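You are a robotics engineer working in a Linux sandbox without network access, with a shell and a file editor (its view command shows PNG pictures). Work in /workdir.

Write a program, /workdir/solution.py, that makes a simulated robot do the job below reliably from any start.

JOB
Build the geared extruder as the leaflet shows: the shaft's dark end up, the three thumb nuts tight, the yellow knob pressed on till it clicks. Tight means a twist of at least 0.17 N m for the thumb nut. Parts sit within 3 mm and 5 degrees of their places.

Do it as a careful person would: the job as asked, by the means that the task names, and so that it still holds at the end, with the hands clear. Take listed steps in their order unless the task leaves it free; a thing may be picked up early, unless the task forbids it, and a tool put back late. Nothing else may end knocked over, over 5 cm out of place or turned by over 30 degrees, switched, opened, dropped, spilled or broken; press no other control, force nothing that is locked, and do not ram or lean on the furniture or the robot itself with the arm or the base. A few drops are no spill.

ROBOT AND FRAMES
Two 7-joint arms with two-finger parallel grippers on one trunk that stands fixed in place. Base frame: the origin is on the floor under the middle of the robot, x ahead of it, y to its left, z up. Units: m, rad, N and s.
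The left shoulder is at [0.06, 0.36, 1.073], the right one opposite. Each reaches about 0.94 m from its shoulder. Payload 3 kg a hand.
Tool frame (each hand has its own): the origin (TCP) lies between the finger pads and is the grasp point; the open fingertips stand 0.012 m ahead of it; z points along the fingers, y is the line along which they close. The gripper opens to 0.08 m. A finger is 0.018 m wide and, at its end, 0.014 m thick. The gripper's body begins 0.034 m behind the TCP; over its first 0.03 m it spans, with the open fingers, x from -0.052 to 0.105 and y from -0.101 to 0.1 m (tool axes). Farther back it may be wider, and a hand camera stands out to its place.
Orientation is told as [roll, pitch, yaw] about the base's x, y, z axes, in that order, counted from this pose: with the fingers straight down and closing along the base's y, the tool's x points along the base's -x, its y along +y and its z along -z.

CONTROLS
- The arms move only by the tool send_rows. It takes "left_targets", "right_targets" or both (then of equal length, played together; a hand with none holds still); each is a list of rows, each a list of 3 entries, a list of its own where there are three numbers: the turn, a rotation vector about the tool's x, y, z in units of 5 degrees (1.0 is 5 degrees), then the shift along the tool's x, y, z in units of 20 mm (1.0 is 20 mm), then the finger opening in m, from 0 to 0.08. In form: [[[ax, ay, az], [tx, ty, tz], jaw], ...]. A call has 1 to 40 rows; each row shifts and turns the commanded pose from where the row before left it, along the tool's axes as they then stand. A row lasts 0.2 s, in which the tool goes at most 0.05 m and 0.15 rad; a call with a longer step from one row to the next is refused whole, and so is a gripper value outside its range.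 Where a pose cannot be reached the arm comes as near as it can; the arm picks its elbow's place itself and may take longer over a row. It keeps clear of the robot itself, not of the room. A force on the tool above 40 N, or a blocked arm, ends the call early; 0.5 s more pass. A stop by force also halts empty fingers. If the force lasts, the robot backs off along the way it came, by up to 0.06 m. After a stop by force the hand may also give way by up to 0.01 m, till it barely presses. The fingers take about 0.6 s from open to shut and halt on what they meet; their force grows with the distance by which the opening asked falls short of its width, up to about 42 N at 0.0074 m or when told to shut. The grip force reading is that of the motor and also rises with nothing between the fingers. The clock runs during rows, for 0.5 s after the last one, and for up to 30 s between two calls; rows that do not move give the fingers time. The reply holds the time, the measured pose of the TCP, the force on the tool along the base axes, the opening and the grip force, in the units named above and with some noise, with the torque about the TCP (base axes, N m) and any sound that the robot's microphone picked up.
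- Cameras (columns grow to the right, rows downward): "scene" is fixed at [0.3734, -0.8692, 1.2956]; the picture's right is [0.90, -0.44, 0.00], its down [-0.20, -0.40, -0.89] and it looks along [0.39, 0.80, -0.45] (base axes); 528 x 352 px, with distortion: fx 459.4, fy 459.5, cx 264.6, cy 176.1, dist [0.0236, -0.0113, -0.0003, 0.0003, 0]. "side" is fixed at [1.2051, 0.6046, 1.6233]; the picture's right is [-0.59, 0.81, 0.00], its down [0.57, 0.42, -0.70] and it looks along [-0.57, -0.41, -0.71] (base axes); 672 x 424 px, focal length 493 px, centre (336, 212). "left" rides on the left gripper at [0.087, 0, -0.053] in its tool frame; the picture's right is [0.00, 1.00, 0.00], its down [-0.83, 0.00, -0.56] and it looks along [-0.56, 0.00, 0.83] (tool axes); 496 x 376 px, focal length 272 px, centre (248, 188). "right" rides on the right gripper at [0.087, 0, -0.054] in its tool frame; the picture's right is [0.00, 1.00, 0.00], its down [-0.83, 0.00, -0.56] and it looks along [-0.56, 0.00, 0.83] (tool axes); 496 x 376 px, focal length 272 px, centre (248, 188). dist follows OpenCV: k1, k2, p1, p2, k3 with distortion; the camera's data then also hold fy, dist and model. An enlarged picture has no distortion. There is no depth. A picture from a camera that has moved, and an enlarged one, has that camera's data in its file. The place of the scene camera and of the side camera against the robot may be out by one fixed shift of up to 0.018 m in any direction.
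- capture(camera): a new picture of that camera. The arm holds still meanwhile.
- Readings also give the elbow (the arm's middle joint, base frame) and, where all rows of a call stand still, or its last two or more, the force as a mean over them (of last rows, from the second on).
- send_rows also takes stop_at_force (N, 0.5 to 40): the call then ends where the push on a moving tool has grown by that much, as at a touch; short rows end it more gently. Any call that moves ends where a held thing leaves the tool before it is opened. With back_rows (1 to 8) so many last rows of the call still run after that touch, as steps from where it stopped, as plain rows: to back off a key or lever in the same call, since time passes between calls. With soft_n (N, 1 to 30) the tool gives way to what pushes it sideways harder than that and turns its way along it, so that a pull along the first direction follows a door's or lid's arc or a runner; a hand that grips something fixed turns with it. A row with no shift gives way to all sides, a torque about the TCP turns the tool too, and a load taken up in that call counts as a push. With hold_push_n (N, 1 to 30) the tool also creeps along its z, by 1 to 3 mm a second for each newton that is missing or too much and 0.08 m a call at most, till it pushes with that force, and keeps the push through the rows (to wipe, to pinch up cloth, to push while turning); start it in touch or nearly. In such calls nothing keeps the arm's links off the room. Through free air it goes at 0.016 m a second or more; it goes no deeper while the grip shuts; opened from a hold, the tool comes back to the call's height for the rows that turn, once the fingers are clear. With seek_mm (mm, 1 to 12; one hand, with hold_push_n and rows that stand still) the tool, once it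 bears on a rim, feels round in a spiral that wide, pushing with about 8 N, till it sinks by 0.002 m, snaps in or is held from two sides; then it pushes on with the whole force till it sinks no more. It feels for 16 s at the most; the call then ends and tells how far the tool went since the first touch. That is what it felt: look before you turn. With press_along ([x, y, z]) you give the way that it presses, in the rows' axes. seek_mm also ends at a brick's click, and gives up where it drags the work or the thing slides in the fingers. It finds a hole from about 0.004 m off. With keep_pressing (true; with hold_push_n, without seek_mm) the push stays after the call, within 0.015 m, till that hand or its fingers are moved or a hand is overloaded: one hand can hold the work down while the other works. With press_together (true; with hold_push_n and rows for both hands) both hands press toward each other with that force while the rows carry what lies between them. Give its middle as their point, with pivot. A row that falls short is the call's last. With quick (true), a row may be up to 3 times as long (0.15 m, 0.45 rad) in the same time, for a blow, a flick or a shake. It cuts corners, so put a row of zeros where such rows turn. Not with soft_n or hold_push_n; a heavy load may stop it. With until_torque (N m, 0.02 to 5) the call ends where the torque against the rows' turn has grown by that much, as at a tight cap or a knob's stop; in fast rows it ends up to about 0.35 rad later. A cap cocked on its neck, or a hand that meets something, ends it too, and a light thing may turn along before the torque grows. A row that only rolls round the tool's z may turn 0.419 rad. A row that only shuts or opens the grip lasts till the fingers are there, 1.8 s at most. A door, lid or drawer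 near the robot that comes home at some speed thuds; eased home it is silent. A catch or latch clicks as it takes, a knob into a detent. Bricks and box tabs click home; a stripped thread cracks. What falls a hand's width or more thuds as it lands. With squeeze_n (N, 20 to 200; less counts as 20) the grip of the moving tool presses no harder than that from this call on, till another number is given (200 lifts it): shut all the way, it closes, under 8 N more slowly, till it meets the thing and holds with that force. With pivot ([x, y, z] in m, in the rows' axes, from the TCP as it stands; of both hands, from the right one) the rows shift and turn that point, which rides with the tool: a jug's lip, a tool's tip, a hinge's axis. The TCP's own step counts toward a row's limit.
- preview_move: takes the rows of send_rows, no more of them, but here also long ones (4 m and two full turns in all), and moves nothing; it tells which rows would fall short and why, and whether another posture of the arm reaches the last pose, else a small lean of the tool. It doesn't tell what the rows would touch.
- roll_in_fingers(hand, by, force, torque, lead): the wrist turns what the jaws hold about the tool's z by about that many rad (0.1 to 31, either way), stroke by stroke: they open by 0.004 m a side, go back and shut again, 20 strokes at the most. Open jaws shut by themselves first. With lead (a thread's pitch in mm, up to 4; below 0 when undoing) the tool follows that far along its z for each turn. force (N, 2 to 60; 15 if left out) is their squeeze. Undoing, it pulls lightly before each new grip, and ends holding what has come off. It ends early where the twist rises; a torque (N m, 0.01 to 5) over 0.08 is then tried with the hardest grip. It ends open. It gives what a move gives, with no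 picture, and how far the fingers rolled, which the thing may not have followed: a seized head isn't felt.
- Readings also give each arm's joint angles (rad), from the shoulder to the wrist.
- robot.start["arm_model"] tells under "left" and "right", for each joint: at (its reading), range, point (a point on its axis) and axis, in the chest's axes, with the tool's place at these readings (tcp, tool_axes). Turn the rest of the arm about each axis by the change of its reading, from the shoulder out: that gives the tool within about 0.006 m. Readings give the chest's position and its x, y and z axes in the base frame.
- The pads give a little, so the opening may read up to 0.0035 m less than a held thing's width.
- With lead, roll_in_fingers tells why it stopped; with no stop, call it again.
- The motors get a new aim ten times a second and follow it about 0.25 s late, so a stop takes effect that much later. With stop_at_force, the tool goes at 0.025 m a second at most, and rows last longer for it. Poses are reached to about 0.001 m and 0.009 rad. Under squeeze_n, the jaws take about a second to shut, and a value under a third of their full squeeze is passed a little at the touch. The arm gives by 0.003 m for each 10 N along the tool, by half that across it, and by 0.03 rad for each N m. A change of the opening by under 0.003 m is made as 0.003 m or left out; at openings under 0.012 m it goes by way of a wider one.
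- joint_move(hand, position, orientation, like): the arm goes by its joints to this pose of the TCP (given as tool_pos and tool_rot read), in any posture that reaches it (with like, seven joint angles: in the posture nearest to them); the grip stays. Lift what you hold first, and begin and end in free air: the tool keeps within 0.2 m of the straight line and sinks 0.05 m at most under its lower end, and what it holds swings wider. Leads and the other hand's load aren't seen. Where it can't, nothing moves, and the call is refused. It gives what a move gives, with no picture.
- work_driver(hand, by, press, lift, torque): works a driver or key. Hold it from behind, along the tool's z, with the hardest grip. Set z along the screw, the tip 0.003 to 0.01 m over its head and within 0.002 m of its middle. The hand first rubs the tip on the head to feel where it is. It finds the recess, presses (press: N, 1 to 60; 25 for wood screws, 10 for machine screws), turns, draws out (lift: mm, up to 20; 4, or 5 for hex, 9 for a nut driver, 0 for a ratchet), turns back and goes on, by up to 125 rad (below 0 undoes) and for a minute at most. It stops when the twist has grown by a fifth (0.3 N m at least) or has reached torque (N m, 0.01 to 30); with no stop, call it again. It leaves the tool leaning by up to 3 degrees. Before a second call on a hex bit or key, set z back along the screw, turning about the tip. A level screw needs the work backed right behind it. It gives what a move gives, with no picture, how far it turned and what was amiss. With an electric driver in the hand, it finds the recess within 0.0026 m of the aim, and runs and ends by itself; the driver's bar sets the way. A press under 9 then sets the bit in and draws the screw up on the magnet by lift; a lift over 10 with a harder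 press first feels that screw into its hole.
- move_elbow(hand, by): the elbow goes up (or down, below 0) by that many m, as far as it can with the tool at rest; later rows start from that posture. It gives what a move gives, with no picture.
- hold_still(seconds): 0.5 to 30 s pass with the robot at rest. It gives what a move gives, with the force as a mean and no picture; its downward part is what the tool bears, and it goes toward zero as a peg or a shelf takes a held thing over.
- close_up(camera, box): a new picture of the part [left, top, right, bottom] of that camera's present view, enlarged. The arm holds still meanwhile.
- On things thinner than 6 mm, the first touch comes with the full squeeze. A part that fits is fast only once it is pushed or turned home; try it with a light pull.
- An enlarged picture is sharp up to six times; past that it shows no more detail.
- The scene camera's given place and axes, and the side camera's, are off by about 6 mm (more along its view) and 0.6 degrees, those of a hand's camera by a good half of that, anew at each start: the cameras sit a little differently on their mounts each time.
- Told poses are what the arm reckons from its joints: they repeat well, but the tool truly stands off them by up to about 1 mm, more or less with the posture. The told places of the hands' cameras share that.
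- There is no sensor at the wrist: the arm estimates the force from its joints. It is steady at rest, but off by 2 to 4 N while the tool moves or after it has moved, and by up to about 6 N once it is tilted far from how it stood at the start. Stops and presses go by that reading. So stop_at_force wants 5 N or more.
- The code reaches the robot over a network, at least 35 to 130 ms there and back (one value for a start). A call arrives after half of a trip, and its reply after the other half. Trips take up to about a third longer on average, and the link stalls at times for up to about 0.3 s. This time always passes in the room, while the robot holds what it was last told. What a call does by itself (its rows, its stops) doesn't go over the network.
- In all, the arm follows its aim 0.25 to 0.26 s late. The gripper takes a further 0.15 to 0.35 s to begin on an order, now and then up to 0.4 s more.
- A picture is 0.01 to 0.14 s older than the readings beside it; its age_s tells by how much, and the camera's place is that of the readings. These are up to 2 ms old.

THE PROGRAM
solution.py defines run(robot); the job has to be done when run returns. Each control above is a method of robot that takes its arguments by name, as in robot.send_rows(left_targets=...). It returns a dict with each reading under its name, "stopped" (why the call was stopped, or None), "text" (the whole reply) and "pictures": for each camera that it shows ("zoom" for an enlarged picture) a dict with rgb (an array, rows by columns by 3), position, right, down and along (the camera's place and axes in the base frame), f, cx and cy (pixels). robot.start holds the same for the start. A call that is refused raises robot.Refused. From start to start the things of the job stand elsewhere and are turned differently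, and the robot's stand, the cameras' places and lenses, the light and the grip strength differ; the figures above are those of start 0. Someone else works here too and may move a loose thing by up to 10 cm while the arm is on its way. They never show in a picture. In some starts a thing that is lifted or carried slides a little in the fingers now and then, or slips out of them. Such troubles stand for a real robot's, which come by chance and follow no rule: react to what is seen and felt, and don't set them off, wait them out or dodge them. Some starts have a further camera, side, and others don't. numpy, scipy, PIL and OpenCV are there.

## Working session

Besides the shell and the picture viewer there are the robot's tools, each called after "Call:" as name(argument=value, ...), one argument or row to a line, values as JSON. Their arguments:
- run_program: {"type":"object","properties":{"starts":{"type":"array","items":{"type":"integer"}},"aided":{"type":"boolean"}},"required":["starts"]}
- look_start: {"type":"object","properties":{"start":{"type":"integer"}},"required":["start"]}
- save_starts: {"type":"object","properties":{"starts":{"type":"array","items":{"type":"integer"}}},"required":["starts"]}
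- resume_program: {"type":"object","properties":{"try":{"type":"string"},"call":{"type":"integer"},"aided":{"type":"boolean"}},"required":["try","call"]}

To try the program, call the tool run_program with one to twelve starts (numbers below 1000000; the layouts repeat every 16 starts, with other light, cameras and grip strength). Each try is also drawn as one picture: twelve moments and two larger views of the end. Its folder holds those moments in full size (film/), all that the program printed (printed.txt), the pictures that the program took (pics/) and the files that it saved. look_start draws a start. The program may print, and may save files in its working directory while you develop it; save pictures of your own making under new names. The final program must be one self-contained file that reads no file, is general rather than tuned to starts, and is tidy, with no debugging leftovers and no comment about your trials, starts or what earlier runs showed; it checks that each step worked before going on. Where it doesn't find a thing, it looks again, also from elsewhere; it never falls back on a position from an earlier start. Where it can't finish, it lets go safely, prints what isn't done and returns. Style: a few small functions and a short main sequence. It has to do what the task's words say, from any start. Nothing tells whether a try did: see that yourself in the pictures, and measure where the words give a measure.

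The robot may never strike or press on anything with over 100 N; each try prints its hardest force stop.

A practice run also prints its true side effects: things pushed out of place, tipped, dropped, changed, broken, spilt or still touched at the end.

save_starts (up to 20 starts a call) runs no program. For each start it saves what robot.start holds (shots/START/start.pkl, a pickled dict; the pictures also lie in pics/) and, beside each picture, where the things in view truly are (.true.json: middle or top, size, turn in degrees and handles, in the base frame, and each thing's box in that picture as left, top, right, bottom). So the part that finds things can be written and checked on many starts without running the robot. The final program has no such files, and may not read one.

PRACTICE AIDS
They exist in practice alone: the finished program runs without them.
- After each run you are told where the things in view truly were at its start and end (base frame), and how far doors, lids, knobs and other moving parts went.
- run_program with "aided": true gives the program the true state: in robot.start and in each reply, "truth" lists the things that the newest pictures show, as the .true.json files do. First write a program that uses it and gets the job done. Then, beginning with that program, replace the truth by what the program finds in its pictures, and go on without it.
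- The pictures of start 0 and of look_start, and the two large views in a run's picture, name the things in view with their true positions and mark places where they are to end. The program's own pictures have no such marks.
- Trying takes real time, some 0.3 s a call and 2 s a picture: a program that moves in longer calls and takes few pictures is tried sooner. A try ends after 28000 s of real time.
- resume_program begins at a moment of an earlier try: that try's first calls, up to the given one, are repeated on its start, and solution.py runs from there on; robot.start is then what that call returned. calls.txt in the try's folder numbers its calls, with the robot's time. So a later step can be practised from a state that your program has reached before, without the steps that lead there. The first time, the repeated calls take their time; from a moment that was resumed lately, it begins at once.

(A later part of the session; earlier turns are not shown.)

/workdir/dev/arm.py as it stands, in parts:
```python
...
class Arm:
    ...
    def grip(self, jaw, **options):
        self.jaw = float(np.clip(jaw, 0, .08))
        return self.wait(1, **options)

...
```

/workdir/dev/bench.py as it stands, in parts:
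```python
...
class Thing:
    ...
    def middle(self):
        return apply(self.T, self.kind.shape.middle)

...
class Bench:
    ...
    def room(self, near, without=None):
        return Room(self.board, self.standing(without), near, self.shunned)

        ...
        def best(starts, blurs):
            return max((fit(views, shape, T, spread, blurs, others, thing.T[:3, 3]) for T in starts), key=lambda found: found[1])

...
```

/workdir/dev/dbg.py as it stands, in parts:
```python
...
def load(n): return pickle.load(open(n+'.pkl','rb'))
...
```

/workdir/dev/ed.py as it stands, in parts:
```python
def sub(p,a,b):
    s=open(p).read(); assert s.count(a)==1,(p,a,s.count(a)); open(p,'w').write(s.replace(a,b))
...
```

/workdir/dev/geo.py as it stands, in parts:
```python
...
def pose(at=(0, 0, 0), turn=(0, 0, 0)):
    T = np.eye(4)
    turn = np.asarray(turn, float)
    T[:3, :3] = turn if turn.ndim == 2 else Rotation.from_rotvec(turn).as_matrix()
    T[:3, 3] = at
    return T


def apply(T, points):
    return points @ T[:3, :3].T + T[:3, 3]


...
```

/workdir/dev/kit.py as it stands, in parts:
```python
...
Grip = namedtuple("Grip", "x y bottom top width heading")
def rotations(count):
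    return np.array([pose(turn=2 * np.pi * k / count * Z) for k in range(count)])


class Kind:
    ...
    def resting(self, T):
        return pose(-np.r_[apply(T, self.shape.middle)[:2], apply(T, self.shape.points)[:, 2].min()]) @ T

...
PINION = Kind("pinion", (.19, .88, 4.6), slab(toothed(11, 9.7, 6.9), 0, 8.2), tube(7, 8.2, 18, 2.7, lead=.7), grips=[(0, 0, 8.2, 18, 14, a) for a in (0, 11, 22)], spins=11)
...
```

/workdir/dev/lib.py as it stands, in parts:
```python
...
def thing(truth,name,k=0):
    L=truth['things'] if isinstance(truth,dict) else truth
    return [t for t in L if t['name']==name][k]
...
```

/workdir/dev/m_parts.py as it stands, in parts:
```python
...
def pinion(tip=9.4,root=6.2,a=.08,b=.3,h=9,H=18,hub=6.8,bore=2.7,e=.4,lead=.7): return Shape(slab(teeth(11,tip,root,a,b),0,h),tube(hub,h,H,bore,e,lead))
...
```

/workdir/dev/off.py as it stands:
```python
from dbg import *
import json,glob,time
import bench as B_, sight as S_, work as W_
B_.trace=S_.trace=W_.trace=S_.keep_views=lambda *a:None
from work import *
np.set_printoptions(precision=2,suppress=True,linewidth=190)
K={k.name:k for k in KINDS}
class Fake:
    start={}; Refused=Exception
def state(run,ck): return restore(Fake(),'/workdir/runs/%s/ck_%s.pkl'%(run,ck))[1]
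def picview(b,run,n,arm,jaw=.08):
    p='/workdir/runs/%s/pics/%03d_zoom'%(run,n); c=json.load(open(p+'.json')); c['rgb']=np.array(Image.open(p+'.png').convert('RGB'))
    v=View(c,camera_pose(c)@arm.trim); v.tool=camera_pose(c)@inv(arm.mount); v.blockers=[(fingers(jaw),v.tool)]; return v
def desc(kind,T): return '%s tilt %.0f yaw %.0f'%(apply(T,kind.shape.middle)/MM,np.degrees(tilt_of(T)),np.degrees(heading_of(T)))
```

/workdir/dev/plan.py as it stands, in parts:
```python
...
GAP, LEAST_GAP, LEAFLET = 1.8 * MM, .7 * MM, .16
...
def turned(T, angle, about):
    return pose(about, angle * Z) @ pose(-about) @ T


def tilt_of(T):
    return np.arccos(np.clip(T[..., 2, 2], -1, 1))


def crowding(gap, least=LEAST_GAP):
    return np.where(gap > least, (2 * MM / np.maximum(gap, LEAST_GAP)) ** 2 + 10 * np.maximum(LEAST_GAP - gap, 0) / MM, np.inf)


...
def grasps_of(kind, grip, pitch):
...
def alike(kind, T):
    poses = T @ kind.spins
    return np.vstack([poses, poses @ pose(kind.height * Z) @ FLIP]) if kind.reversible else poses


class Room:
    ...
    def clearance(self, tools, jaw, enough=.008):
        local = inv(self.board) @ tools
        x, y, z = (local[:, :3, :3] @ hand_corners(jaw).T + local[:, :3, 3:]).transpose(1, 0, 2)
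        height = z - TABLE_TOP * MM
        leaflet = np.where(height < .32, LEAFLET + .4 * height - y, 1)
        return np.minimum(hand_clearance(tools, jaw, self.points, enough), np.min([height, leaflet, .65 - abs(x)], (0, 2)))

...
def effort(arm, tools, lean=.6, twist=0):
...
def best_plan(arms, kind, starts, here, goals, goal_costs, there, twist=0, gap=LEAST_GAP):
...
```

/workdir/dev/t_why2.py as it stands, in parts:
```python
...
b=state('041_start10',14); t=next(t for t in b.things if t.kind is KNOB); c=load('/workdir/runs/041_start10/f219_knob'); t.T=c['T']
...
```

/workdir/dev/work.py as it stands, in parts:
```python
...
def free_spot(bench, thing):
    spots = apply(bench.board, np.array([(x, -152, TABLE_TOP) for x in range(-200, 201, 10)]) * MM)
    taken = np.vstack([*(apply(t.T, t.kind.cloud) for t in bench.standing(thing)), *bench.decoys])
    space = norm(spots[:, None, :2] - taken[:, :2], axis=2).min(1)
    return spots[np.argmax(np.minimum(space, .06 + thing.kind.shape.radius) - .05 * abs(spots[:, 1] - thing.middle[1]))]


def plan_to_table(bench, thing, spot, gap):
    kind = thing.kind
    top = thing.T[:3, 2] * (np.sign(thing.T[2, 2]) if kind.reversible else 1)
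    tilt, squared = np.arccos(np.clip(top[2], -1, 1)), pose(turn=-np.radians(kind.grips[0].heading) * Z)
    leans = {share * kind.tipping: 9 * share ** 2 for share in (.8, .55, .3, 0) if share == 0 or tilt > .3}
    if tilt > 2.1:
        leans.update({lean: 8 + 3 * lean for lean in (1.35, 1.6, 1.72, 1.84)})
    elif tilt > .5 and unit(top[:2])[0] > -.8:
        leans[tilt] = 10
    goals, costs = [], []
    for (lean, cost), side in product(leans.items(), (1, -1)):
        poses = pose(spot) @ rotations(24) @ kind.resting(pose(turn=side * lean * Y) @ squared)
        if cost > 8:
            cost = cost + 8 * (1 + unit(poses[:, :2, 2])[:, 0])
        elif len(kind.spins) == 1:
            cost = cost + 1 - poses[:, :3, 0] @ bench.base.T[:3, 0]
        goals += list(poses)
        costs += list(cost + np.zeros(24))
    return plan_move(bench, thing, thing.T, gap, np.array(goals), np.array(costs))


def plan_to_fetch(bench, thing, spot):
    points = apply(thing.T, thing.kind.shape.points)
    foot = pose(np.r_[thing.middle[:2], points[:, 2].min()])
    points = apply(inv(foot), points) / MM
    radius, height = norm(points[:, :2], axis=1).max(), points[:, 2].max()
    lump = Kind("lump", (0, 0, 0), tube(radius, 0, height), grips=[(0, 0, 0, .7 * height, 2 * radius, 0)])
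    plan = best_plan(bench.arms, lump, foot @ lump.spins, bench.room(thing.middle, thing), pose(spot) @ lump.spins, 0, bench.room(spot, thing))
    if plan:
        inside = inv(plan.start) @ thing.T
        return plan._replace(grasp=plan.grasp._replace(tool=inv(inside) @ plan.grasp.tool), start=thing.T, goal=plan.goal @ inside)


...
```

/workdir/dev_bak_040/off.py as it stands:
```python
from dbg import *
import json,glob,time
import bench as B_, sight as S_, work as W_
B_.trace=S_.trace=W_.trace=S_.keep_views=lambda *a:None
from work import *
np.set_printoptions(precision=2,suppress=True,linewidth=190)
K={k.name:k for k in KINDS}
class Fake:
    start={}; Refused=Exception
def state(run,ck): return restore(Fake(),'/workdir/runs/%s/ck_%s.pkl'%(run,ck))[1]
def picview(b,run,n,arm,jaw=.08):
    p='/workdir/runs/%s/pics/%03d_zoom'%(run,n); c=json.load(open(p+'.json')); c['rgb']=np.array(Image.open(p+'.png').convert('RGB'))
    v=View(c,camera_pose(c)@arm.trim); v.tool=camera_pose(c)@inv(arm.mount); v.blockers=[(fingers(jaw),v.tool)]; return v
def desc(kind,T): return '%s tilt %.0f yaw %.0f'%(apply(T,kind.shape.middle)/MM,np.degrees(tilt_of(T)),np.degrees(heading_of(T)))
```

View /workdir/runs/043_start125/film.png

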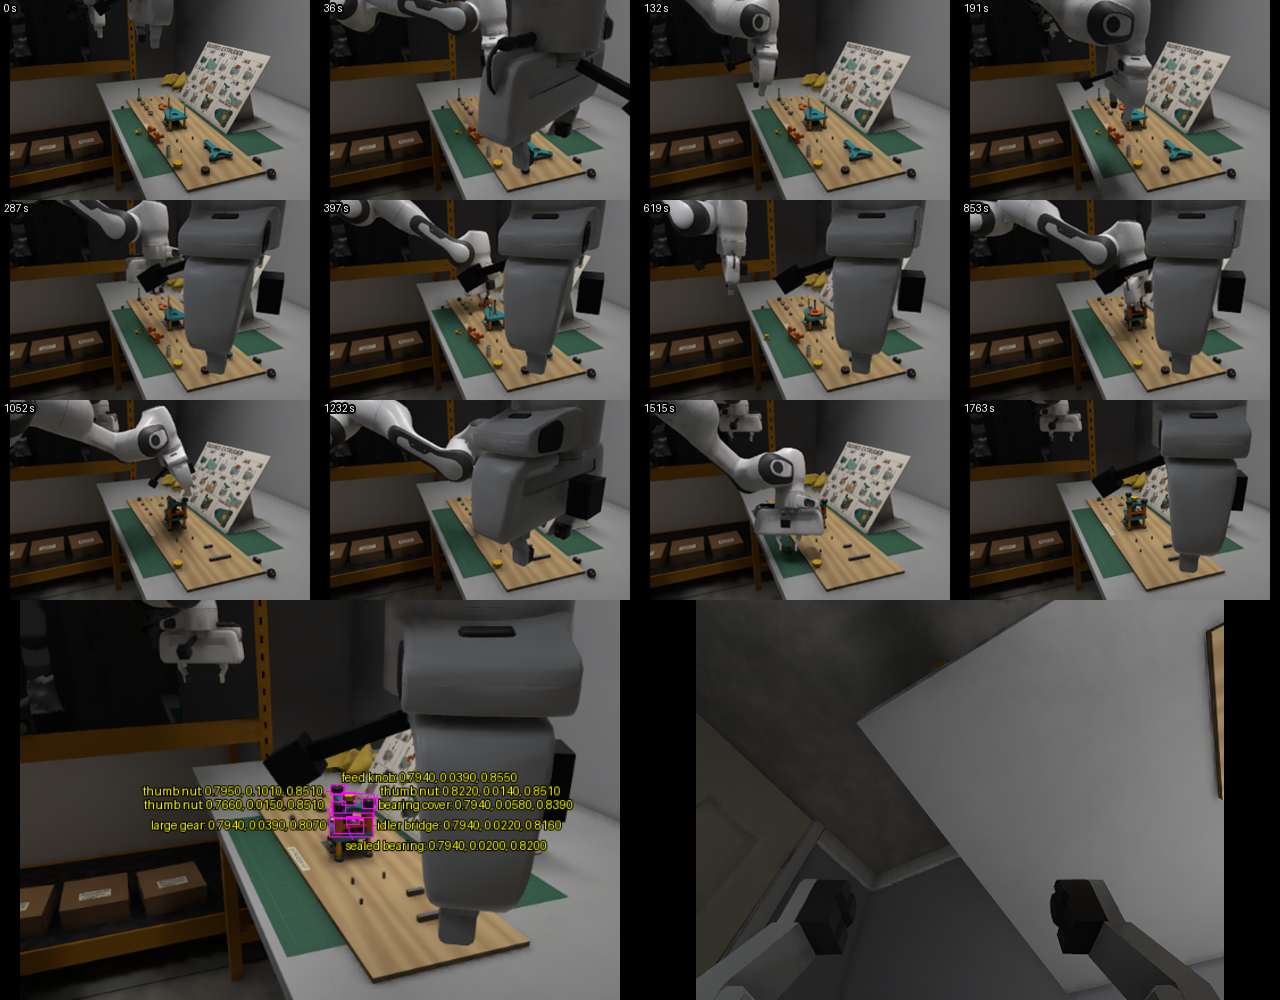

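```bash
cd /workdir; sed -n '/checkpoint 13 /,$p' runs/043_start125/log.txt | cut -c1-230 | head -32; echo; grep -h -A4 "staging" runs/04[03]*/log.txt | grep "staging\|lifted" | sed 's/ tcp.*//; s/.* w 0/   w 0/' | paste - - | cut -c1-130 | sort | head -120
```

```text
== checkpoint 13 call 854 t 1490
wall 13:47:31
   costs [None, 1.2, 3.9]
thumb nut staging right cost 3.9 g 1.3 tilt 47>47 lean 29>29 w27 tcp [-8.2 -0.8 13.7] z -53.5 closing -111 post [0.71, -0.4, 0.59, -2.39] [0.62, -0.36, 1.15, -0.51] call 854 cpu 219
    f173_nut score 0.42 moved [ 0.94 -0.73 -0.57] turned [-1.1  0.1 -1. ] at [ 921.4 -314.1  744.4] tilt 46.2
   at grasp [-0.3  0.5  0.1] [-0.1 -0.1  0. ] F [0.1, -0.1, -2.3] w 0.0367 g0 c861 t1506 
   lifted   [-0.1  0.  19.4] [-0.1 -0.1  0. ] F [0.2, -1.2, -2.0] w 0.0206 g28 c863 t1508 
   set down [-0.1 -0.2  0.1] [0.2 0.2 0.1] F [1.2, -0.3, -0.7] w 0.0206 g30 c865 t1517 
    v174_nut score 0.76 like 0.00 weight 88 at [ 651.7 -143.9  746.8] tilt 0.0 low 1.5
    v175_nut score 0.79 like 0.00 weight 89 at [ 651.6 -143.8  746.6] tilt 0.0 low 1.3
thumb nut direct left cost 1.2 g 0.9 tilt 0>0 lean 4>4 w23 tcp [-0.8 -0.2 17.4] z 51.6 closing 165 post [0.68, -0.02, 0.84, -0.25] [0.68, 0.0, 0.97, 0.06] call 879 cpu 220
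    f176_nut score 0.50 moved [ 1.23  0.74 -0.  ] turned [-0.   0.2 -0.1] at [ 652.8 -143.1  739.6] tilt 0.2
   at grasp [ 0.   0.2 -0.1] [ 0.1 -0.1 -0. ] F [0.5, 1.0, 0.7] w 0.0333 g0 c886 t1547 
   lifted   [ 0.2  0.2 20. ] [ 0.1 -0.1 -0. ] F [-0.8, -0.9, -1.0] w 0.0228 g28 c888 t1550 
    f177_base score 0.76 moved [ 0.21  0.2  -0.24] turned [ 0.1 -0.   0.1] at [794.5  39.  797.6] tilt 0.1
    f178_nut score 0.46 moved [0.23 0.32 0.17] turned [-0.   0.   0.2] at [795.8 101.1 880.9] tilt 0.2
   in hand [-0.15  0.38 -0.17] [ 0.01 -0.01 -0.16]
   lean [0. 0. 0.] drop 6.0
   lined 6  [-0.1  0.2 -0.5] [-0.1 -0.   0.1] F [-0.9, -1.0, 1.0] w 0.0228 g29 c896 t1563 
   slid     [-0.2  0.2  0.3] [-0.1 -0.   0.1] F [-0.8, -1.2, 2.4] w 0.0228 g29 c897 t1565 
   started  [-0.1  0.   6.2] [-0.2  0.2  4.9] F [-2.3, -0.1, 5.9] w 0.0226 g28 c898 t1568 
    f179_base score 0.80 moved [ 0.33  0.26 -0.08] turned [ 0.  -0.1  0.5] at [794.9  39.2 797.5] tilt 0.1
    f180_nut score 0.67 moved [ 0.14 -0.2   5.98] turned [ 0.3 -0.2  2.2] at [795.5 101.1 849.1] tilt 0.3
   seated at [0.2  0.15 5.98]
   strokes left span 230 pitch 0 [ 0.   0.  15.3]
    f181_base score 0.77 moved [-0.31 -0.11  0.02] turned [-0.1  0.1 -0.1] at [794.6  39.1 797.6] tilt 0.1
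    f182_nut score 0.61 moved [0.   0.01 0.23] turned [ 0.  -0.   0.1] at [795.2 101.2 849.3] tilt 0.2
   nut left 6.21 phase 12.8 score 0.61 [0. 0.] c909 t1582 13:49:33
   stroked  [-0.2 -0.7 -0.8] [-0.2 -0.   0.2] F [0.7, -0.7, -0.2] w 0.0316 g0 c912 t1595 
   stroked  [-0.4 -0.2  0.9] [-0.1  0.2  0.4] F [0.7, -0.5, 1.2] w 0.0311 g0 c914 t1604 
   stroked  [-0.1  0.4  0.1] [-0.2  0.   0.4] F [0.0, -0.5, 1.4] w 0.0311 g0 c916 t1612 
   stroked  [0.5 0.6 0.1] [-0.2 -0.   0.3] F [0.3, 0.9, 1.4] w 0.0318 g0 c918 t1620 

bearing staging left cost 2.6 g 2.0 tilt 0>0 lean 0>0 w22	   w 0.0203 g42 c373 t670 
bearing staging left cost 2.6 g 2.0 tilt 0>0 lean 0>0 w22	   w 0.0205 g33 c545 t994 
bearing staging left cost 2.6 g 2.0 tilt 0>0 lean 0>0 w22	   w 0.0206 g23 c442 t742 
bearing staging left cost 2.6 g 2.0 tilt 0>0 lean 0>0 w22	   w 0.0206 g34 c453 t843 
bearing staging left cost 2.6 g 2.0 tilt 0>0 lean 0>0 w22	   w 0.0206 g44 c457 t824 
bearing staging left cost 2.6 g 2.0 tilt 0>0 lean 0>0 w22	   w 0.0207 g33 c437 t774 
bearing staging left cost 2.7 g 2.0 tilt 0>0 lean 0>0 w22	   w 0.0204 g28 c374 t655 
bearing staging left cost 2.7 g 2.0 tilt 0>0 lean 0>0 w22	   w 0.0205 g26 c384 t654 
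bearing staging left cost 2.7 g 2.0 tilt 0>0 lean 0>0 w22	   w 0.0205 g32 c400 t704 
bearing staging left cost 2.7 g 2.0 tilt 0>0 lean 0>0 w22	   w 0.0207 g36 c454 t787 
bearing staging left cost 2.7 g 2.0 tilt 0>0 lean 0>0 w22	   w 0.0207 g40 c418 t766 
bearing staging left cost 2.7 g 2.0 tilt 0>0 lean 0>0 w22	   w 0.0208 g33 c383 t687 
brass roller staging left cost 8.0 g 2.9 tilt 90>26 lean 38>26 w14	   w 0.0 g28 c355 t608 
brass roller staging left cost 9.2 g 2.9 tilt 92>26 lean 40>26 w14	   w 0.012 g36 c409 t680 
cover staging right cost 20.3 g 4.2 tilt 180>105 lean 52>23 w18	   w 0.0167 g34 c556 t1003 
cover staging right cost 4.8 g 3.8 tilt 13>0 lean 13>0 w18	   w 0.0162 g30 c670 t1235 
idler bridge staging left cost 2.3 g 1.1 tilt 0>0 lean 4>4 w70	   w 0.0692 g44 c365 t671 
large gear staging left cost 5.2 g 2.8 tilt 0>0 lean 29>29 w20	   w 0.0185 g32 c283 t474 
pinion staging left cost 1.1 g 0.9 tilt 112>112 lean 0>0 w26	   w 0.0188 g30 c413 t781 
pinion staging left cost 1.2 g 1.0 tilt 108>108 lean 0>0 w26	   w 0.0186 g33 c258 t453 
pinion staging left cost 1.2 g 1.0 tilt 108>108 lean 0>0 w26	   w 0.0189 g33 c338 t628 
pinion staging left cost 1.2 g 1.0 tilt 108>108 lean 0>0 w26	   w 0.0191 g34 c300 t551 
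pinion staging left cost 1.2 g 1.0 tilt 108>108 lean 0>0 w26	   w 0.0192 g32 c298 t540 
pinion staging left cost 1.2 g 1.0 tilt 109>109 lean 0>0 w26	   w 0.0189 g32 c248 t447 
pinion staging left cost 1.2 g 1.0 tilt 111>111 lean 0>0 w26	   w 0.0186 g30 c431 t813 
pinion staging left cost 13.2 g 2.5 tilt 105>105 lean 1>1 w14	   w 0.0124 g33 c279 t502 
pinion staging left cost 13.4 g 2.5 tilt 103>103 lean 3>3 w14	   w 0.0123 g30 c395 t744 
pinion staging left cost 13.5 g 2.5 tilt 106>106 lean 0>0 w14	   w 0.0122 g32 c279 t501 
pinion staging left cost 14.3 g 2.5 tilt 108>34 lean 13>61 w14	   w 0.0121 g33 c282 t501 
pinion staging left cost 19.6 g 2.5 tilt 108>34 lean 13>61 w14	   w 0.0122 g33 c388 t719 
pinion staging left cost 22.2 g 4.0 tilt 107>34 lean 12>61 w14	   w 0.0126 g40 c254 t474 
pinion staging right cost 1.2 g 1.0 tilt 108>108 lean 0>0 w26	   w 0.018 g29 c250 t440 
pinion staging right cost 1.2 g 1.0 tilt 108>108 lean 0>0 w26	   w 0.0186 g33 c357 t667 
pinion staging right cost 1.2 g 1.0 tilt 108>108 lean 0>0 w26	   w 0.0191 g33 c319 t590 
pinion staging right cost 1.6 g 1.1 tilt 106>106 lean 0>0 w26	   w 0.0179 g30 c375 t701 
pinion staging right cost 13.2 g 2.5 tilt 105>105 lean 1>1 w14	   w 0.0122 g29 c270 t484 
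pinion staging right cost 13.9 g 3.4 tilt 115>115 lean 3>2 w14	   w 0.0129 g32 c330 t598 
pinion staging right cost 14.9 g 2.5 tilt 107>34 lean 12>61 w14	   w 0.0126 g36 c255 t463 
pinion staging right cost 16.1 g 2.5 tilt 106>34 lean 11>61 w14	   w 0.0126 g32 c351 t646 
pinion staging right cost 16.7 g 2.5 tilt 108>34 lean 13>61 w14	   w 0.012 g30 c450 t850 
pinion staging right cost 17.8 g 2.5 tilt 108>34 lean 13>61 w14	   w 0.0121 g29 c290 t526 
pinion staging right cost 29.3 g 4.0 tilt 108>34 lean 13>61 w14	   w 0.0121 g30 c296 t570 
thumb nut staging right cost 1.1 g 0.9 tilt 0>0 lean 0>0 w23	   w 0.0227 g36 c806 t1410 
thumb nut staging right cost 13.0 g 2.5 tilt 17>12 lean 35>40 w23	   w 0.0228 g30 c1004 t1788 
thumb nut staging right cost 19.0 g 3.2 tilt 180>105 lean 52>23 w23	   w 0.0225 g36 c679 t1160 
thumb nut staging right cost 3.9 g 1.3 tilt 47>47 lean 29>29 w27	   w 0.0206 g28 c863 t1508 
thumb nut staging right cost 4.1 g 1.3 tilt 47>47 lean 29>29 w27	   w 0.0138 g30 c1112 t2026 
thumb nut staging right cost 5.2 g 1.5 tilt 0>0 lean 36>36 w23	   w 0.0228 g44 c786 t1465 
thumb nut staging right cost 5.2 g 1.6 tilt 0>0 lean 36>36 w23	   w 0.0222 g27 c493 t870 
thumb nut staging right cost 6.1 g 1.8 tilt 17>17 lean 36>36 w27	   w 0.0228 g29 c764 t1299 
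thumb nut staging right cost 8.4 g 2.9 tilt 41>0 lean 30>12 w23	   w 0.0223 g40 c767 t1364 
```

```bash
cd /workdir; for r in 114 123 125; do echo "=== $r"; dev/lg 043_start$r | grep -B7 -A5 "^The " | cut -c1-140; done; grep -h "says" runs/043*/log.txt | sed 's/.*says: //; s/[0-9.]\+/N/g' | sort | uniq -c | sort -rn | cut -c1-200 | head -12; grep -h "stopped:" runs/043*/log.txt | sed 's/.*stopped: //; s/[0-9.]\+/N/g; s/left\|right/H/' | sort | uniq -c | sort -rn | cut -c1-200
```

```text
=== 114
 lined 2 [-0.5 0.1 0.2] [-0.2 0.2 -0.2] F [-0.1, -1.7, 1.0] w 0.0073 g30 c214
 slid [-0.2 -0.2 0.6] [0.1 -0. 0.2] F [0.9, -2.0, 3.9] w 0.0073 g31 c215
 f041_shaft score 0.78 moved [0.22 -0.19 0.33] tilt 0.3
 seated at [0.19 0.22 0.33]
== checkpoint 2 call 221 t 375
large gear direct right cost 6.3 g 2.8 tilt 6>0 lean 31>29 w20 tcp [-1.5 0. 24.2] z 1.0 closing -64 post [0.71, -0.22, 0.48, -2.56] [0.69, -
 f042_gear score 0.43 moved [0.78 -0.55 1.48] tilt 6.5
The large gear: it is not in the fingers.
 v044_gear score 0.02 weight -46 at [813.7 76.3 782.5] tilt 138.4 low 24.1
 v046_gear score 0.81 weight 343 at [862.1 38.2 758.1] tilt 0.0 low 10.1
large gear staging left cost 5.2 g 2.8 tilt 0>0 lean 29>29 w20 tcp [1.5 0. 24.2] z -58.2 closing 90 post [0.71, -0.38, 0.6, -0.71] [0.58, -0
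 f047_gear score 0.54 moved [0.14 -0.03 -0.39] tilt 0.2
 set down [0.3 -0.5 0.1] [-0.1 0.1 0. ] F [1.2, -0.7, 3.1] w 0.0185 g31 c285
=== 123
 f057_pinion score 0.58 moved [-0.1 -0.7 0.25] tilt 105.4
 set down [0.8 -0.4 0.1] [-0.3 -0.1 0. ] F [-0.4, 1.8, 2.4] w 0.0189 g33 c340
 v058_pinion score 0.76 weight 106 at [643.5 -104.5 748.1] tilt 108.0 low -1.2
pinion staging right cost 1.2 g 1.0 tilt 108>108 lean 0>0 w26 tcp [-8.7 3.1 6. ] z -45.9 closing -15 post [0.56, 0.0, 0.56, -2.47] [0.56, 0.
 f059_pinion score 0.52 moved [-0.37 0.02 -0.24] tilt 105.4
 set down [-0.2 -0.5 -0.1] [0.1 0.1 -0.1] F [-1.8, -2.3, 1.5] w 0.0186 g33 c359
 v060_pinion score 0.77 weight 103 at [643.7 -106.1 748. ] tilt 107.8 low -1.2
The pinion: it does not come to stand upright.
 v062_pinion score 0.80 weight 114 at [643.6 -106. 748.5] tilt 107.8 low -0.8
pinion staging left cost 19.6 g 2.5 tilt 108>34 lean 13>61 w14 tcp [9.9 0. 18.9] z -53.0 closing 30 post [0.62, 0.22, 0.48, 0.78] [0.66, 1.3
 f063_pinion score 0.52 moved [0.92 -0.2 -0.61] tilt 106.4
 set down [0.7 0.3 0.1] [-0.1 -0.3 -0.2] F [-0.4, -0.3, -2.5] w 0.0122 g34 c390
 v064_pinion score 0.87 weight 140 at [639.8 -105.3 748.4] tilt 0.0 low -0.6
--
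 seated at [-0.05 0.23 -0.02]
== checkpoint 8 call 536 t 968
bearing staging left cost 2.6 g 2.0 tilt 0>0 lean 0>0 w22 tcp [0. 0. 15.2] z -57.8 closing 165 post [0.64, -0.0, 0.78, -1.52] [0.55, 0.0, 0.
 f094_bearing score 0.65 moved [0.23 -0.1 0.19] tilt 0.3
 set down [-0.1 0.3 -0.5] [-0.1 -0.2 0.1] F [1.3, 0.3, 0.7] w 0.0205 g34 c547
bearing direct right cost 5.2 g 2.9 tilt 0>0 lean 4>4 w22 tcp [4.1 0. 15.8] z 26.1 closing 135 post [0.68, -0.08, 0.85, 1.02] [0.7, -0.07, 1
 f095_bearing score 0.40 moved [-0.35 0.57 -0.22] tilt 0.5
The bearing: it is not in the fingers.
 v097_bearing score 0.00 weight -0 at [645.1 146.1 773.7] tilt 6.5 low 29.3
 v099_bearing score 0.91 weight 171 at [651. 68.9 742.3] tilt 0.0 low -0.9
bearing direct right cost 5.6 g 3.4 tilt 0>0 lean 0>0 w22 tcp [5. 0. 16.] z 26.1 closing 135 post [0.65, 0.0, 0.8, 0.88] [0.7, -0.0, 1.12, 1
 twisted [0.785, 0.45, -1.227, 1.958, 0.482, 1.072, 0.234]
 f100_bearing score 0.71 moved [-0.78 0.15 1.08] tilt 0.2
=== 125
 v051_pinion score 0.80 weight 107 at [642.6 68.2 748.4] tilt 108.2 low -0.9
pinion staging right cost 17.8 g 2.5 tilt 108>34 lean 13>61 w14 tcp [9.9 0. 18.9] z -52.7 closing -30 post [0.61, -0.32, 0.47, 0.94] [0.63, 
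 f052_pinion score 0.53 moved [-0.84 -0.58 -0.66] tilt 107.0
 set down [-0.1 -0. -0.2] [-0.2 0.1 0. ] F [-1.1, -2.3, -0.6] w 0.0121 g29 c292
 v053_pinion score 0.86 weight 140 at [640. 69.3 748.7] tilt 0.0 low -0.3
pinion direct left cost 1.7 g 1.2 tilt 0>0 lean 4>4 w14 tcp [-0.9 0. 24. ] z 1.0 closing 123 post [0.58, -0.1, 0.65, -2.15] [0.69, -0.05, 0.
 f054_pinion score 0.37 moved [-0.27 -0.12 -0.67] tilt 0.7
The pinion: it is not in the fingers.
 v056_pinion score 0.00 weight -0 at [641.6 65.1 774.9] tilt 15.2 low 23.9
 v058_pinion score 0.89 weight 149 at [610.9 14.5 748.7] tilt 0.0 low -0.3
pinion direct left cost 1.8 g 1.2 tilt 0>0 lean 4>4 w14 tcp [-0.9 0. 24. ] z 1.0 closing 123 post [0.58, -0.1, 0.65, -2.18] [0.69, -0.05, 0.
 f059_pinion score 0.58 moved [0.72 -0.42 0.62] tilt 0.2
 f061_pinion score 0.61 moved [0.44 0.19 0.02] tilt 0.3
     11 heard: snap]
      2 heard: thud]
     38 stopped in row N (H hand): force]
     32 stopped in row N (H hand): the force on the tool passed its limit at N N (the readings are from after the stop)]
      7 stopped in row N (H hand): the held thing left the tool]
```

```bash
cd /workdir; sed -n '/checkpoint 3 /,/checkpoint 4 /p' runs/043_start123/log.txt | grep "pinion\|costs" | cut -c1-200; cat dev/t_why2.py; cd dev; cat > t_pin.py <<'E'
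from off import *
run='043_start123'; b=state(run,3); t=[x for x in b.things if x.kind is PINION][0]
for f in sorted(glob.glob('/workdir/runs/%s/v0[56]*pinion.pkl'%run)):
    c=pickle.load(open(f,'rb')); t.T=c['found'][2]; top=t.T[:3,2]
    print(f[-16:],t.middle/MM,'top heading %.0f'%np.degrees(np.arctan2(top[1],top[0])),'low %.1f'%((apply(inv(b.board)@t.T,PINION.cloud)[:,2].min()/MM-TABLE_TOP)),[ (p and round(p.cost,1)) for p in (plan_to_table(b,t,free_spot(b,t),g) for g in (LEAST_GAP,.1*MM,-.6*MM))])
E
python3 t_pin.py
```

```text
   costs [None, 2.3, 1.2]
pinion staging left cost 1.2 g 1.0 tilt 108>108 lean 0>0 w26 tcp [-8.7  2.9  6. ] z -45.9 closing -15 post [0.67, 0.0, 0.87, 0.38] [0.67, 0.0, 0.85, -2.73] call 250 cpu 134
    f049_pinion score 0.56 moved [ 0.58 -0.37 -0.38] turned [1.5 1.4 1.4] at [670.2 -91.7 750.4] tilt 106.6
    v050_pinion score 0.83 like 0.00 weight 90 at [ 646.3 -104.2  748.6] tilt 104.7 low -0.3
   costs [None, 2.3, 13.2]
pinion staging left cost 13.2 g 2.5 tilt 105>105 lean 1>1 w14 tcp [ 9.4  0.  17.9] z -46.8 closing 180 post [0.68, 0.03, 0.86, -2.61] [0.66, -0.02, 0.85, 0.67] call 270 cpu 138
    f051_pinion score 0.45 moved [ 0.31 -0.14 -0.21] turned [-0.5  0.7 -0.4] at [ 638.  -103.1  750.8] tilt 105.3
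    v052_pinion score 0.75 like 0.00 weight 100 at [ 643.1 -103.8  748.5] tilt 108.2 low -0.8
   costs [None, 2.3, 1.2]
pinion staging left cost 1.2 g 1.0 tilt 108>108 lean 0>0 w26 tcp [-9.   1.7  5.9] z -45.9 closing -15 post [0.67, 0.0, 0.84, -2.73] [0.67, 0.0, 0.85, -2.73] call 291 cpu 142
    f053_pinion score 0.38 moved [ 0.32 -0.54 -1.34] turned [-5.3  2.3 -2.5] at [ 652.  -104.1  750.1] tilt 105.9
    v054_pinion score 0.75 like 0.00 weight 100 at [ 643.  -104.3  748.4] tilt 107.8 low -0.9
   costs [None, 2.3, 1.2]
pinion staging right cost 1.2 g 1.0 tilt 108>108 lean 0>0 w26 tcp [-9.   1.8  6. ] z -46.0 closing -15 post [0.56, 0.0, 0.56, -2.47] [0.56, 0.0, 0.56, -2.47] call 311 cpu 147
    f055_pinion score 0.39 moved [-0.25 -0.67 -0.57] turned [-4.9  2.2 -3.1] at [ 651.2 -104.8  750.7] tilt 105.5
    v056_pinion score 0.76 like 0.00 weight 102 at [ 643.8 -104.2  747.7] tilt 107.8 low -1.6
   costs [None, 2.3, 1.2]
pinion staging left cost 1.2 g 1.0 tilt 108>108 lean 0>0 w26 tcp [-9.   1.6  6. ] z -46.0 closing -15 post [0.67, -0.0, 0.85, -2.73] [0.67, -0.0, 0.85, -2.73] call 329 cpu 151
    f057_pinion score 0.58 moved [-0.1  -0.7   0.25] turned [-6.4  2.3 -3.2] at [ 652.3 -104.7  750.8] tilt 105.4
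    v058_pinion score 0.76 like 0.00 weight 106 at [ 643.5 -104.5  748.1] tilt 108.0 low -1.2
   costs [None, 2.3, 1.2]
pinion staging right cost 1.2 g 1.0 tilt 108>108 lean 0>0 w26 tcp [-8.7  3.1  6. ] z -45.9 closing -15 post [0.56, 0.0, 0.56, -2.47] [0.56, 0.0, 0.56, -2.47] call 349 cpu 155
    f059_pinion score 0.52 moved [-0.37  0.02 -0.24] turned [3.1 2.6 1.8] at [ 651.6 -104.6  750.8] tilt 105.4
    v060_pinion score 0.77 like 0.00 weight 103 at [ 643.7 -106.1  748. ] tilt 107.8 low -1.2
The pinion: it does not come to stand upright.
    v062_pinion score 0.80 like 0.00 weight 114 at [ 643.6 -106.   748.5] tilt 107.8 low -0.8
   costs [None, 2.3, 19.6]
pinion staging left cost 19.6 g 2.5 tilt 108>34 lean 13>61 w14 tcp [ 9.9  0.  18.9] z -53.0 closing 30 post [0.62, 0.22, 0.48, 0.78] [0.66, 1.34, 1.09, -0.83] call 379 cpu 161
    f063_pinion score 0.52 moved [ 0.92 -0.2  -0.61] turned [1.5 1.3 1.1] at [ 653.  -106.9  750.7] tilt 106.4
    v064_pinion score 0.87 like 0.00 weight 140 at [ 639.8 -105.3  748.4] tilt 0.0 low -0.6
    v065_pinion score 0.88 like 0.00 weight 142 at [ 639.9 -105.3  748.3] tilt 0.0 low -0.7
pinion direct right cost 2.3 g 1.4 tilt 0>0 lean 8>8 w14 tcp [-1.6 -0.6 24.5] z 1.0 closing -118 post [0.56, 0.22, 0.64, -2.07] [0.7, 0.11, 0.95, -0.73] call 405 cpu 162
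    f066_pinion score 0.61 moved [-0.16 -0.19  0.59] turned [ 0.1 -0.  32.8] at [ 639.7 -105.5  739.9] tilt 0.1
    f068_pinion score 0.59 moved [-0.27 -0.16 -0.45] turned [ 0.4 -0.4  0. ] at [795.4 -29.4 881.6] tilt 0.7
    f070_pinion score 0.73 moved [ 0.04 -0.06  0.06] turned [-0.  -0.5  0.1] at [796.2 -28.7 798.6] tilt 0.6
from off import *
b=state('041_start10',14); t=next(t for t in b.things if t.kind is KNOB); c=load('/workdir/runs/041_start10/f219_knob'); t.T=c['T']
plan,d=choose_plan(b,t,STEPS[14]); tool=plan.start@plan.grasp.tool; print(tool)
room=b.room(t.middle,t)
for h in (0,.01,.02,.028,.04):
    T=raised(tool,h); print(h,room.clearance(T[None],.035,.05)/MM)
    for o in b.standing(t):
        g=hand_clearance(T[None],.035,apply(o.T,o.kind.cloud),.05)[0]
        if g<.02: print('   ',o.kind.name,round(g/MM,1))
print(plan.arm.wrist(tool[:3,3],tool[:3,2]))
ims=[overlay(unpack(p),[],s=1) for p in c['views']]; tile(ims)
/v050_pinion.pkl [ 646.3  -104.22  748.58] top heading -8 low 0.3 [np.float64(13.2), np.float64(13.2), np.float64(13.2)]
/v052_pinion.pkl [ 643.15 -103.78  748.52] top heading -179 low -0.2 [None, None, None]
/v054_pinion.pkl [ 642.96 -104.3   748.4 ] top heading -179 low -0.3 [None, None, None]
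/v056_pinion.pkl [ 643.84 -104.2   747.66] top heading -179 low -1.0 [None, None, None]
/v058_pinion.pkl [ 643.48 -104.51  748.1 ] top heading 179 low -0.5 [None, np.float64(32.3), np.float64(32.3)]
/v060_pinion.pkl [ 643.68 -106.07  748.02] top heading 175 low -0.6 [None, np.float64(31.6), np.float64(31.6)]
/v062_pinion.pkl [ 643.59 -106.04  748.45] top heading 175 low -0.2 [np.float64(19.5), np.float64(19.5), np.float64(19.5)]
/v064_pinion.pkl [ 639.83 -105.32  748.36] top heading 147 low 0.0 [np.float64(1.2), np.float64(1.2), np.float64(1.2)]
/v065_pinion.pkl [ 639.93 -105.25  748.32] top heading 147 low -0.0 [np.float64(1.2), np.float64(1.2), np.float64(1.2)]
```

```bash
cd /workdir/dev; cat > t_pin.py <<'E'
from off import *
run='043_start123'; b=state(run,3); t=[x for x in b.things if x.kind is PINION][0]
c=pickle.load(open('/workdir/runs/%s/v052_pinion.pkl'%run,'rb')); T0=c['found'][2]
b.things=[x for x in b.things if x.seat or x is t] if sys.argv[1]=='bare' else b.things
for y in map(float,sys.argv[2:]):
    out=[]
    for h in (120,135,150,165,180,195,210,225,240):
        t.T=T0; t.T=turned(T0,np.radians(h-181),t.middle); t.T=pose((0,y-t.middle[1],0))@t.T
        p=plan_to_table(b,t,free_spot(b,t),LEAST_GAP); out.append('%d:%s'%(h,p and '%s%.0f>%.0f'%(p.arm.name[0],p.cost,np.degrees(tilt_of(p.goal)))))
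    print(y,' '.join(out),flush=True)
E
time python3 t_pin.py bare -.2 -.1 0 .1 .2; python3 t_pin.py full -.104
```

```text
-0.2 120:r15>108 135:r15>108 150:None 165:None 180:None 195:None 210:None 225:r15>108 240:r15>108
-0.1 120:l14>108 135:l14>108 150:None 165:None 180:None 195:None 210:None 225:r14>108 240:r14>108
0.0 120:l14>108 135:l14>108 150:None 165:None 180:None 195:None 210:None 225:r14>108 240:r14>108
0.1 120:l15>108 135:r14>108 150:None 165:None 180:None 195:None 210:None 225:r14>108 240:r14>108
0.2 120:l15>108 135:l15>108 150:None 165:None 180:None 195:None 210:None 225:l14>108 240:l15>108
-0.104 120:l14>108 135:l14>108 150:None 165:None 180:None 195:None 210:None 225:r14>108 240:r14>108
real	0m27.700s
user	0m27.200s
sys	0m0.075s
```

```bash
cd /workdir/dev; cp -r /workdir/dev /workdir/dev_bak_043; cat ed.py; python3 - <<'E'
from ed import *
sub('work.py',"""    tilt, squared = np.arccos(np.clip(top[2], -1, 1)), pose(turn=-np.radians(kind.grips[0].heading) * Z)
""","""    tilt, headings = np.arccos(np.clip(top[2], -1, 1)), {grip.heading for grip in kind.grips[:len(kind.spins)]}
""")
sub('work.py',"""    for (lean, cost), side in product(leans.items(), (1, -1)):
        poses = pose(spot) @ rotations(24) @ kind.resting(pose(turn=side * lean * Y) @ squared)
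""","""    for (lean, cost), side, heading in product(leans.items(), (1, -1), headings):
        poses = pose(spot) @ rotations(24) @ kind.resting(pose(turn=side * lean * Y) @ pose(turn=-np.radians(heading) * Z))
""")
sub('work.py',"""    plan = best_plan(bench.arms, lump, foot @ lump.spins, bench.room(thing.middle, thing), pose(spot) @ lump.spins, 0, bench.room(spot, thing))
    if plan:
        inside = inv(plan.start) @ thing.T
""","""    here, goals, there = bench.room(thing.middle, thing), pose(spot) @ lump.spins, bench.room(spot, thing)
    plan = best_plan(bench.arms, lump, foot @ lump.spins, here, goals, 0, there)
    if plan:
        inside = inv(plan.start) @ thing.T
        plan = best_plan(bench.arms, lump, plan.start[None], here, goals, 4 * (1 + (goals @ inside)[:, 0, 2]), there) or plan
""")
E
python3 t_pin.py bare -.2 -.1 0 .2; python3 t_pin.py full -.104; cat t_plan.py
```

```text
def sub(p,a,b):
    s=open(p).read(); assert s.count(a)==1,(p,a,s.count(a)); open(p,'w').write(s.replace(a,b))
def between(p,a,b,new):
    s=open(p).read(); i=s.index(a); j=s.index(b,i) if b else len(s); open(p,'w').write(s[:i]+new+s[j:])
-0.2 120:r14>108 135:r14>108 150:None 165:None 180:None 195:None 210:None 225:r15>108 240:r15>108
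-0.1 120:r14>108 135:r14>108 150:None 165:None 180:None 195:None 210:None 225:l14>108 240:l14>108
0.0 120:r14>108 135:r14>108 150:None 165:None 180:None 195:None 210:None 225:l14>108 240:l14>108
0.2 120:l14>108 135:l14>108 150:None 165:None 180:None 195:None 210:None 225:l14>108 240:l14>108
-0.104 120:r14>108 135:r14>108 150:None 165:None 180:None 195:None 210:None 225:l14>108 240:l14>108
import sys,time
from dbg import *
from work import *
from truthy import *
np.set_printoptions(precision=1,suppress=True,linewidth=170)
REST={NUT:90,PINION:106,KNOB:57,SPACER:90}
def world(s):
    b=Bench(Robot(s)); K={k.name:k for k in KINDS}; L=layout(s)
    cover=[t for t in L if t['name']=='bearing cover'][0]; b.base=Thing(BASE,pose([.795,cover['centre'][1]+.209,.798],-np.pi/2*Z))
    for n,T,_,_ in pickle.load(open('/tmp/ref%d.pkl'%s,'rb')):
        k=K[n]; t=min((t for t in L if NAMES[t['name']] is k),key=lambda t:norm(t['centre']-T[:3,3])); tilt=t['tilt']
        if tilt==0 or (tilt==180 and k.reversible): T=pose(turn=heading_of(T)*Z)
        elif len(k.spins)>1:
            h=np.arctan2(T[1,2],T[0,2]); T=pose(turn=h*Z)@pose(turn=np.radians(tilt)*Y)@pose(turn=-np.radians(k.grips[0].heading)*Z)
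        T=k.resting(T); T=pose(np.array(t['centre'])*(1,1,0)+max(.74,t['centre'][2]-apply(T,k.shape.middle)[2])*Z)@T; b.things.append(Thing(k,T))
    return b
if __name__=='__main__':
  only=sys.argv[1].split(',')
  for s in map(int,sys.argv[2:]):
    b=world(s); print('layout',s,b.base.T[:3,3]*1e3)
    for seat in STEPS:
        thing=min((t for t in b.things if t.kind is seat.kind and not t.seat), key=lambda t: norm(t.middle - b.base.middle))
        for _ in range(4 if 'all' in only or thing.kind.name.split()[-1] in only or ('odd' in only and tilt_of(thing.T)>.05) else 0):
            try: plan,direct=choose_plan(b,thing,seat)
            except Trouble as e: print(thing.kind.name,'NO PLAN',np.degrees(tilt_of(thing.T))); break
            tell('plan',plan,direct,b,thing); thing.T=plan.goal
            if direct: break
            k=thing.kind; h=np.arctan2(thing.T[1,2],thing.T[0,2]); spot=np.r_[thing.middle[:2],.74]
            if tilt_of(thing.T)>.9 and k in REST: thing.T=pose(spot,h*Z)@k.resting(pose(turn=np.radians(REST[k])*Y)@pose(turn=-np.radians(k.grips[0].heading)*Z))
            elif tilt_of(thing.T)<.7: thing.T=pose(spot)@k.resting(pose(turn=heading_of(thing.T)*Z))
        thing.T=seat_pose(b,seat); thing.seat=seat
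        if 'all' in only or 'push' in only:
            if seat.straddle is not None:
                try: plan_push(b,thing,seat)
                except Trouble as e: print(e)
            if seat.kind is NUT: arm,g,st,sp=widest_stroke(b,thing,seat); print('   strokes',arm.name,'span %.0f'%np.degrees(sp),'pitch %.0f'%np.degrees(np.pi-tilt_of(g.tool)),g.tool[:3,3]/MM,'g %.1f'%g.cost)
```

```bash
cd /workdir/dev; cat > t_pin2.py <<'E'
from off import *
run='043_start123'; b=state(run,3); t=[x for x in b.things if x.kind is PINION][0]
for v in ('v052','v062'):
    t.T=pickle.load(open('/workdir/runs/%s/%s_pinion.pkl'%(run,v),'rb'))['found'][2]; spot=free_spot(b,t); room=b.room(t.middle,t); print(v,spot/MM,np.degrees(PINION.tipping))
    goals=np.vstack([pose(spot)@rotations(24)@PINION.resting(pose(turn=s*.8*PINION.tipping*Y)@pose(turn=-np.radians(h)*Z)) for s in (1,-1) for h in (0,11,22)])
    for grip in PINION.grips:
        for pitch in PITCHES[(abs(PITCHES)>1.2)&(abs(PITCHES)<1.9)]:
            G=grasps_of(PINION,grip,pitch); best=[]
            for g in G:
                for arm in b.arms:
                    st=alike(PINION,t.T)@g.tool; e=effort(arm,st,.75); k=e.argmin(); gl=goals@g.tool; e2=effort(arm,gl,.55); c2=room.clearance(gl,g.width+2*GAP); j=(e2+crowding(c2)).argmin()
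                    best.append((round(room.clearance(st[k:k+1],g.width+2*GAP)[0]/MM,1),round(e[k],1),round(e2.min(),1),round(e2[j],1),round(c2[j]/MM,1),round(g.cost,1)))
            print(grip.heading,round(np.degrees(pitch)),len(G),np.array(sorted(best,key=lambda x:(x[0]<.7)*100+min(x[3],99)+x[1])[:1]))
E
python3 t_pin2.py
```

```text
v052 [ 644.05 -104.66  739.35] 41.893685875274
0 73 26 [[-13.5  42.1   1.6   1.6   2.5   inf]]
0 -73 26 [[-9.8  2.5  1.6  inf -6.6  2.4]]
0 84 26 [[1.1 0.7 2.6 2.6 4.3 inf]]
0 -84 26 [[ -3.8   2.2   2.6   inf -27.2   3. ]]
0 95 32 [[   1.2    0.5    3.8    inf -194.2    inf]]
0 -95 32 [[  0.8   1.7   3.8   inf -57.2   inf]]
0 106 41 [[   2.9    0.4    inf    inf -219.7    3.3]]
0 -106 41 [[  1.    1.4   inf   inf -64.9   3.3]]
11 73 26 [[-24.4   9.7   1.6   1.6   8.    2.7]]
11 -73 26 [[-7.6  2.2  1.6  inf -8.5  2.4]]
11 84 26 [[1.2 1.6 2.6 2.6 4.5 inf]]
11 -84 26 [[ -8.6   1.8   2.6   inf -33.    2.2]]
11 95 32 [[   1.3    0.6    3.8    inf -197.3    inf]]
11 -95 32 [[  0.7   1.6   3.8   inf -60.    inf]]
11 106 41 [[   3.     0.4    inf    inf -223.     3.3]]
11 -106 41 [[  0.8   1.5   inf   inf -67.5   3.3]]
22 73 26 [[-18.9   4.4   1.6   1.6   5.1   inf]]
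22 -73 26 [[  4.2   0.9   1.6   inf -18.8   inf]]
22 84 26 [[-10.4   3.6   2.6   2.6   8.    2.2]]
22 -84 26 [[  1.7   0.5   2.6   inf -38.6   inf]]
22 95 32 [[-7.   3.4  3.8  3.8  0.7  2.2]]
22 -95 32 [[  1.4   0.1   3.8   inf -54.6   2.5]]
22 106 41 [[  -9.7    3.3    inf    inf -215.7    2.6]]
22 -106 41 [[  2.7   0.    inf   inf -71.9   2.5]]
v062 [ 644.05 -104.66  739.35] 41.893685875274
0 73 26 [[-267.     inf    1.6    1.6    8.     2.3]]
0 -73 26 [[-11.1   3.3   1.6   inf  -6.6   2.4]]
0 84 26 [[1.  1.  2.6 2.6 8.  inf]]
0 -84 26 [[ -9.8   3.    2.6   inf -30.    2.1]]
0 95 32 [[0.8 0.2 3.8 3.8 1.9 2.5]]
0 -95 32 [[ -6.3   2.8   3.8   inf -49.4   2.2]]
0 106 41 [[   2.1    0.     inf    inf -218.3    2.5]]
0 -106 41 [[  0.8   2.7   inf   inf -68.4   inf]]
11 73 26 [[-19.5   5.8   1.6   1.6   8.    2.7]]
11 -73 26 [[  2.8   1.1   1.6   inf -13.8   inf]]
11 84 26 [[-6.2  2.7  2.6  2.6  1.7  inf]]
11 -84 26 [[  0.9   0.6   2.6   inf -35.9   inf]]
11 95 32 [[-5.6  2.1  3.8  3.8  0.7  2.3]]
11 -95 32 [[  0.9   0.3   3.8   inf -53.    inf]]
11 106 41 [[   0.9    2.1    inf    inf -229.7    inf]]
11 -106 41 [[  1.4   0.2   inf   inf -68.9   2.8]]
22 73 26 [[-14.9   2.3   1.6   1.6   5.1   inf]]
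22 -73 26 [[  1.4   1.8   1.6   inf -18.8   inf]]
22 84 26 [[-7.8  1.3  2.6  2.6  8.   2.2]]
22 -84 26 [[  0.4   1.5   2.6   inf -42.7   inf]]
22 95 32 [[   1.5    1.1    3.8    inf -199.1    inf]]
22 -95 32 [[  1.1   1.    3.8   inf -61.3   inf]]
22 106 41 [[   1.7    1.     inf    inf -221.1    3.3]]
22 -106 41 [[  2.3   0.7   inf   inf -70.6   3.3]]
```

```bash
cd /workdir/dev; cat > t_pin3.py <<'E'
from off import *
import plan as P_
run='043_start123'; b=state(run,3); t=[x for x in b.things if x.kind is PINION][0]; T0=pickle.load(open('/workdir/runs/%s/v052_pinion.pkl'%run,'rb'))['found'][2]
def test(tag):
    out=[]; t0=time.time()
    for a in range(0,33,3):
        t.T=T0@pose(turn=np.radians(a)*Z); p=plan_to_table(b,t,free_spot(b,t),LEAST_GAP); out.append(p and '%.0f'%p.cost or '--')
    print(tag,' '.join(out),'%.1fs'%((time.time()-t0)/11),flush=True)
test('now')
P_.PITCHES=np.r_[P_.PITCHES,np.radians([90,-90])]; test('+90')
PINION.grips=[Grip(0,0,8.2,18,14,a) for a in (0,5.5,11,16.4,22,27.3)]; test('+90 +6 grips')
E
python3 t_pin3.py
```

```text
now -- 26 16 -- -- 18 20 -- -- 16 25 0.9s
+90 -- 26 16 -- -- 18 20 -- -- 16 25 1.1s
+90 +6 grips 15 26 16 24 17 18 20 17 21 16 25 2.9s
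```

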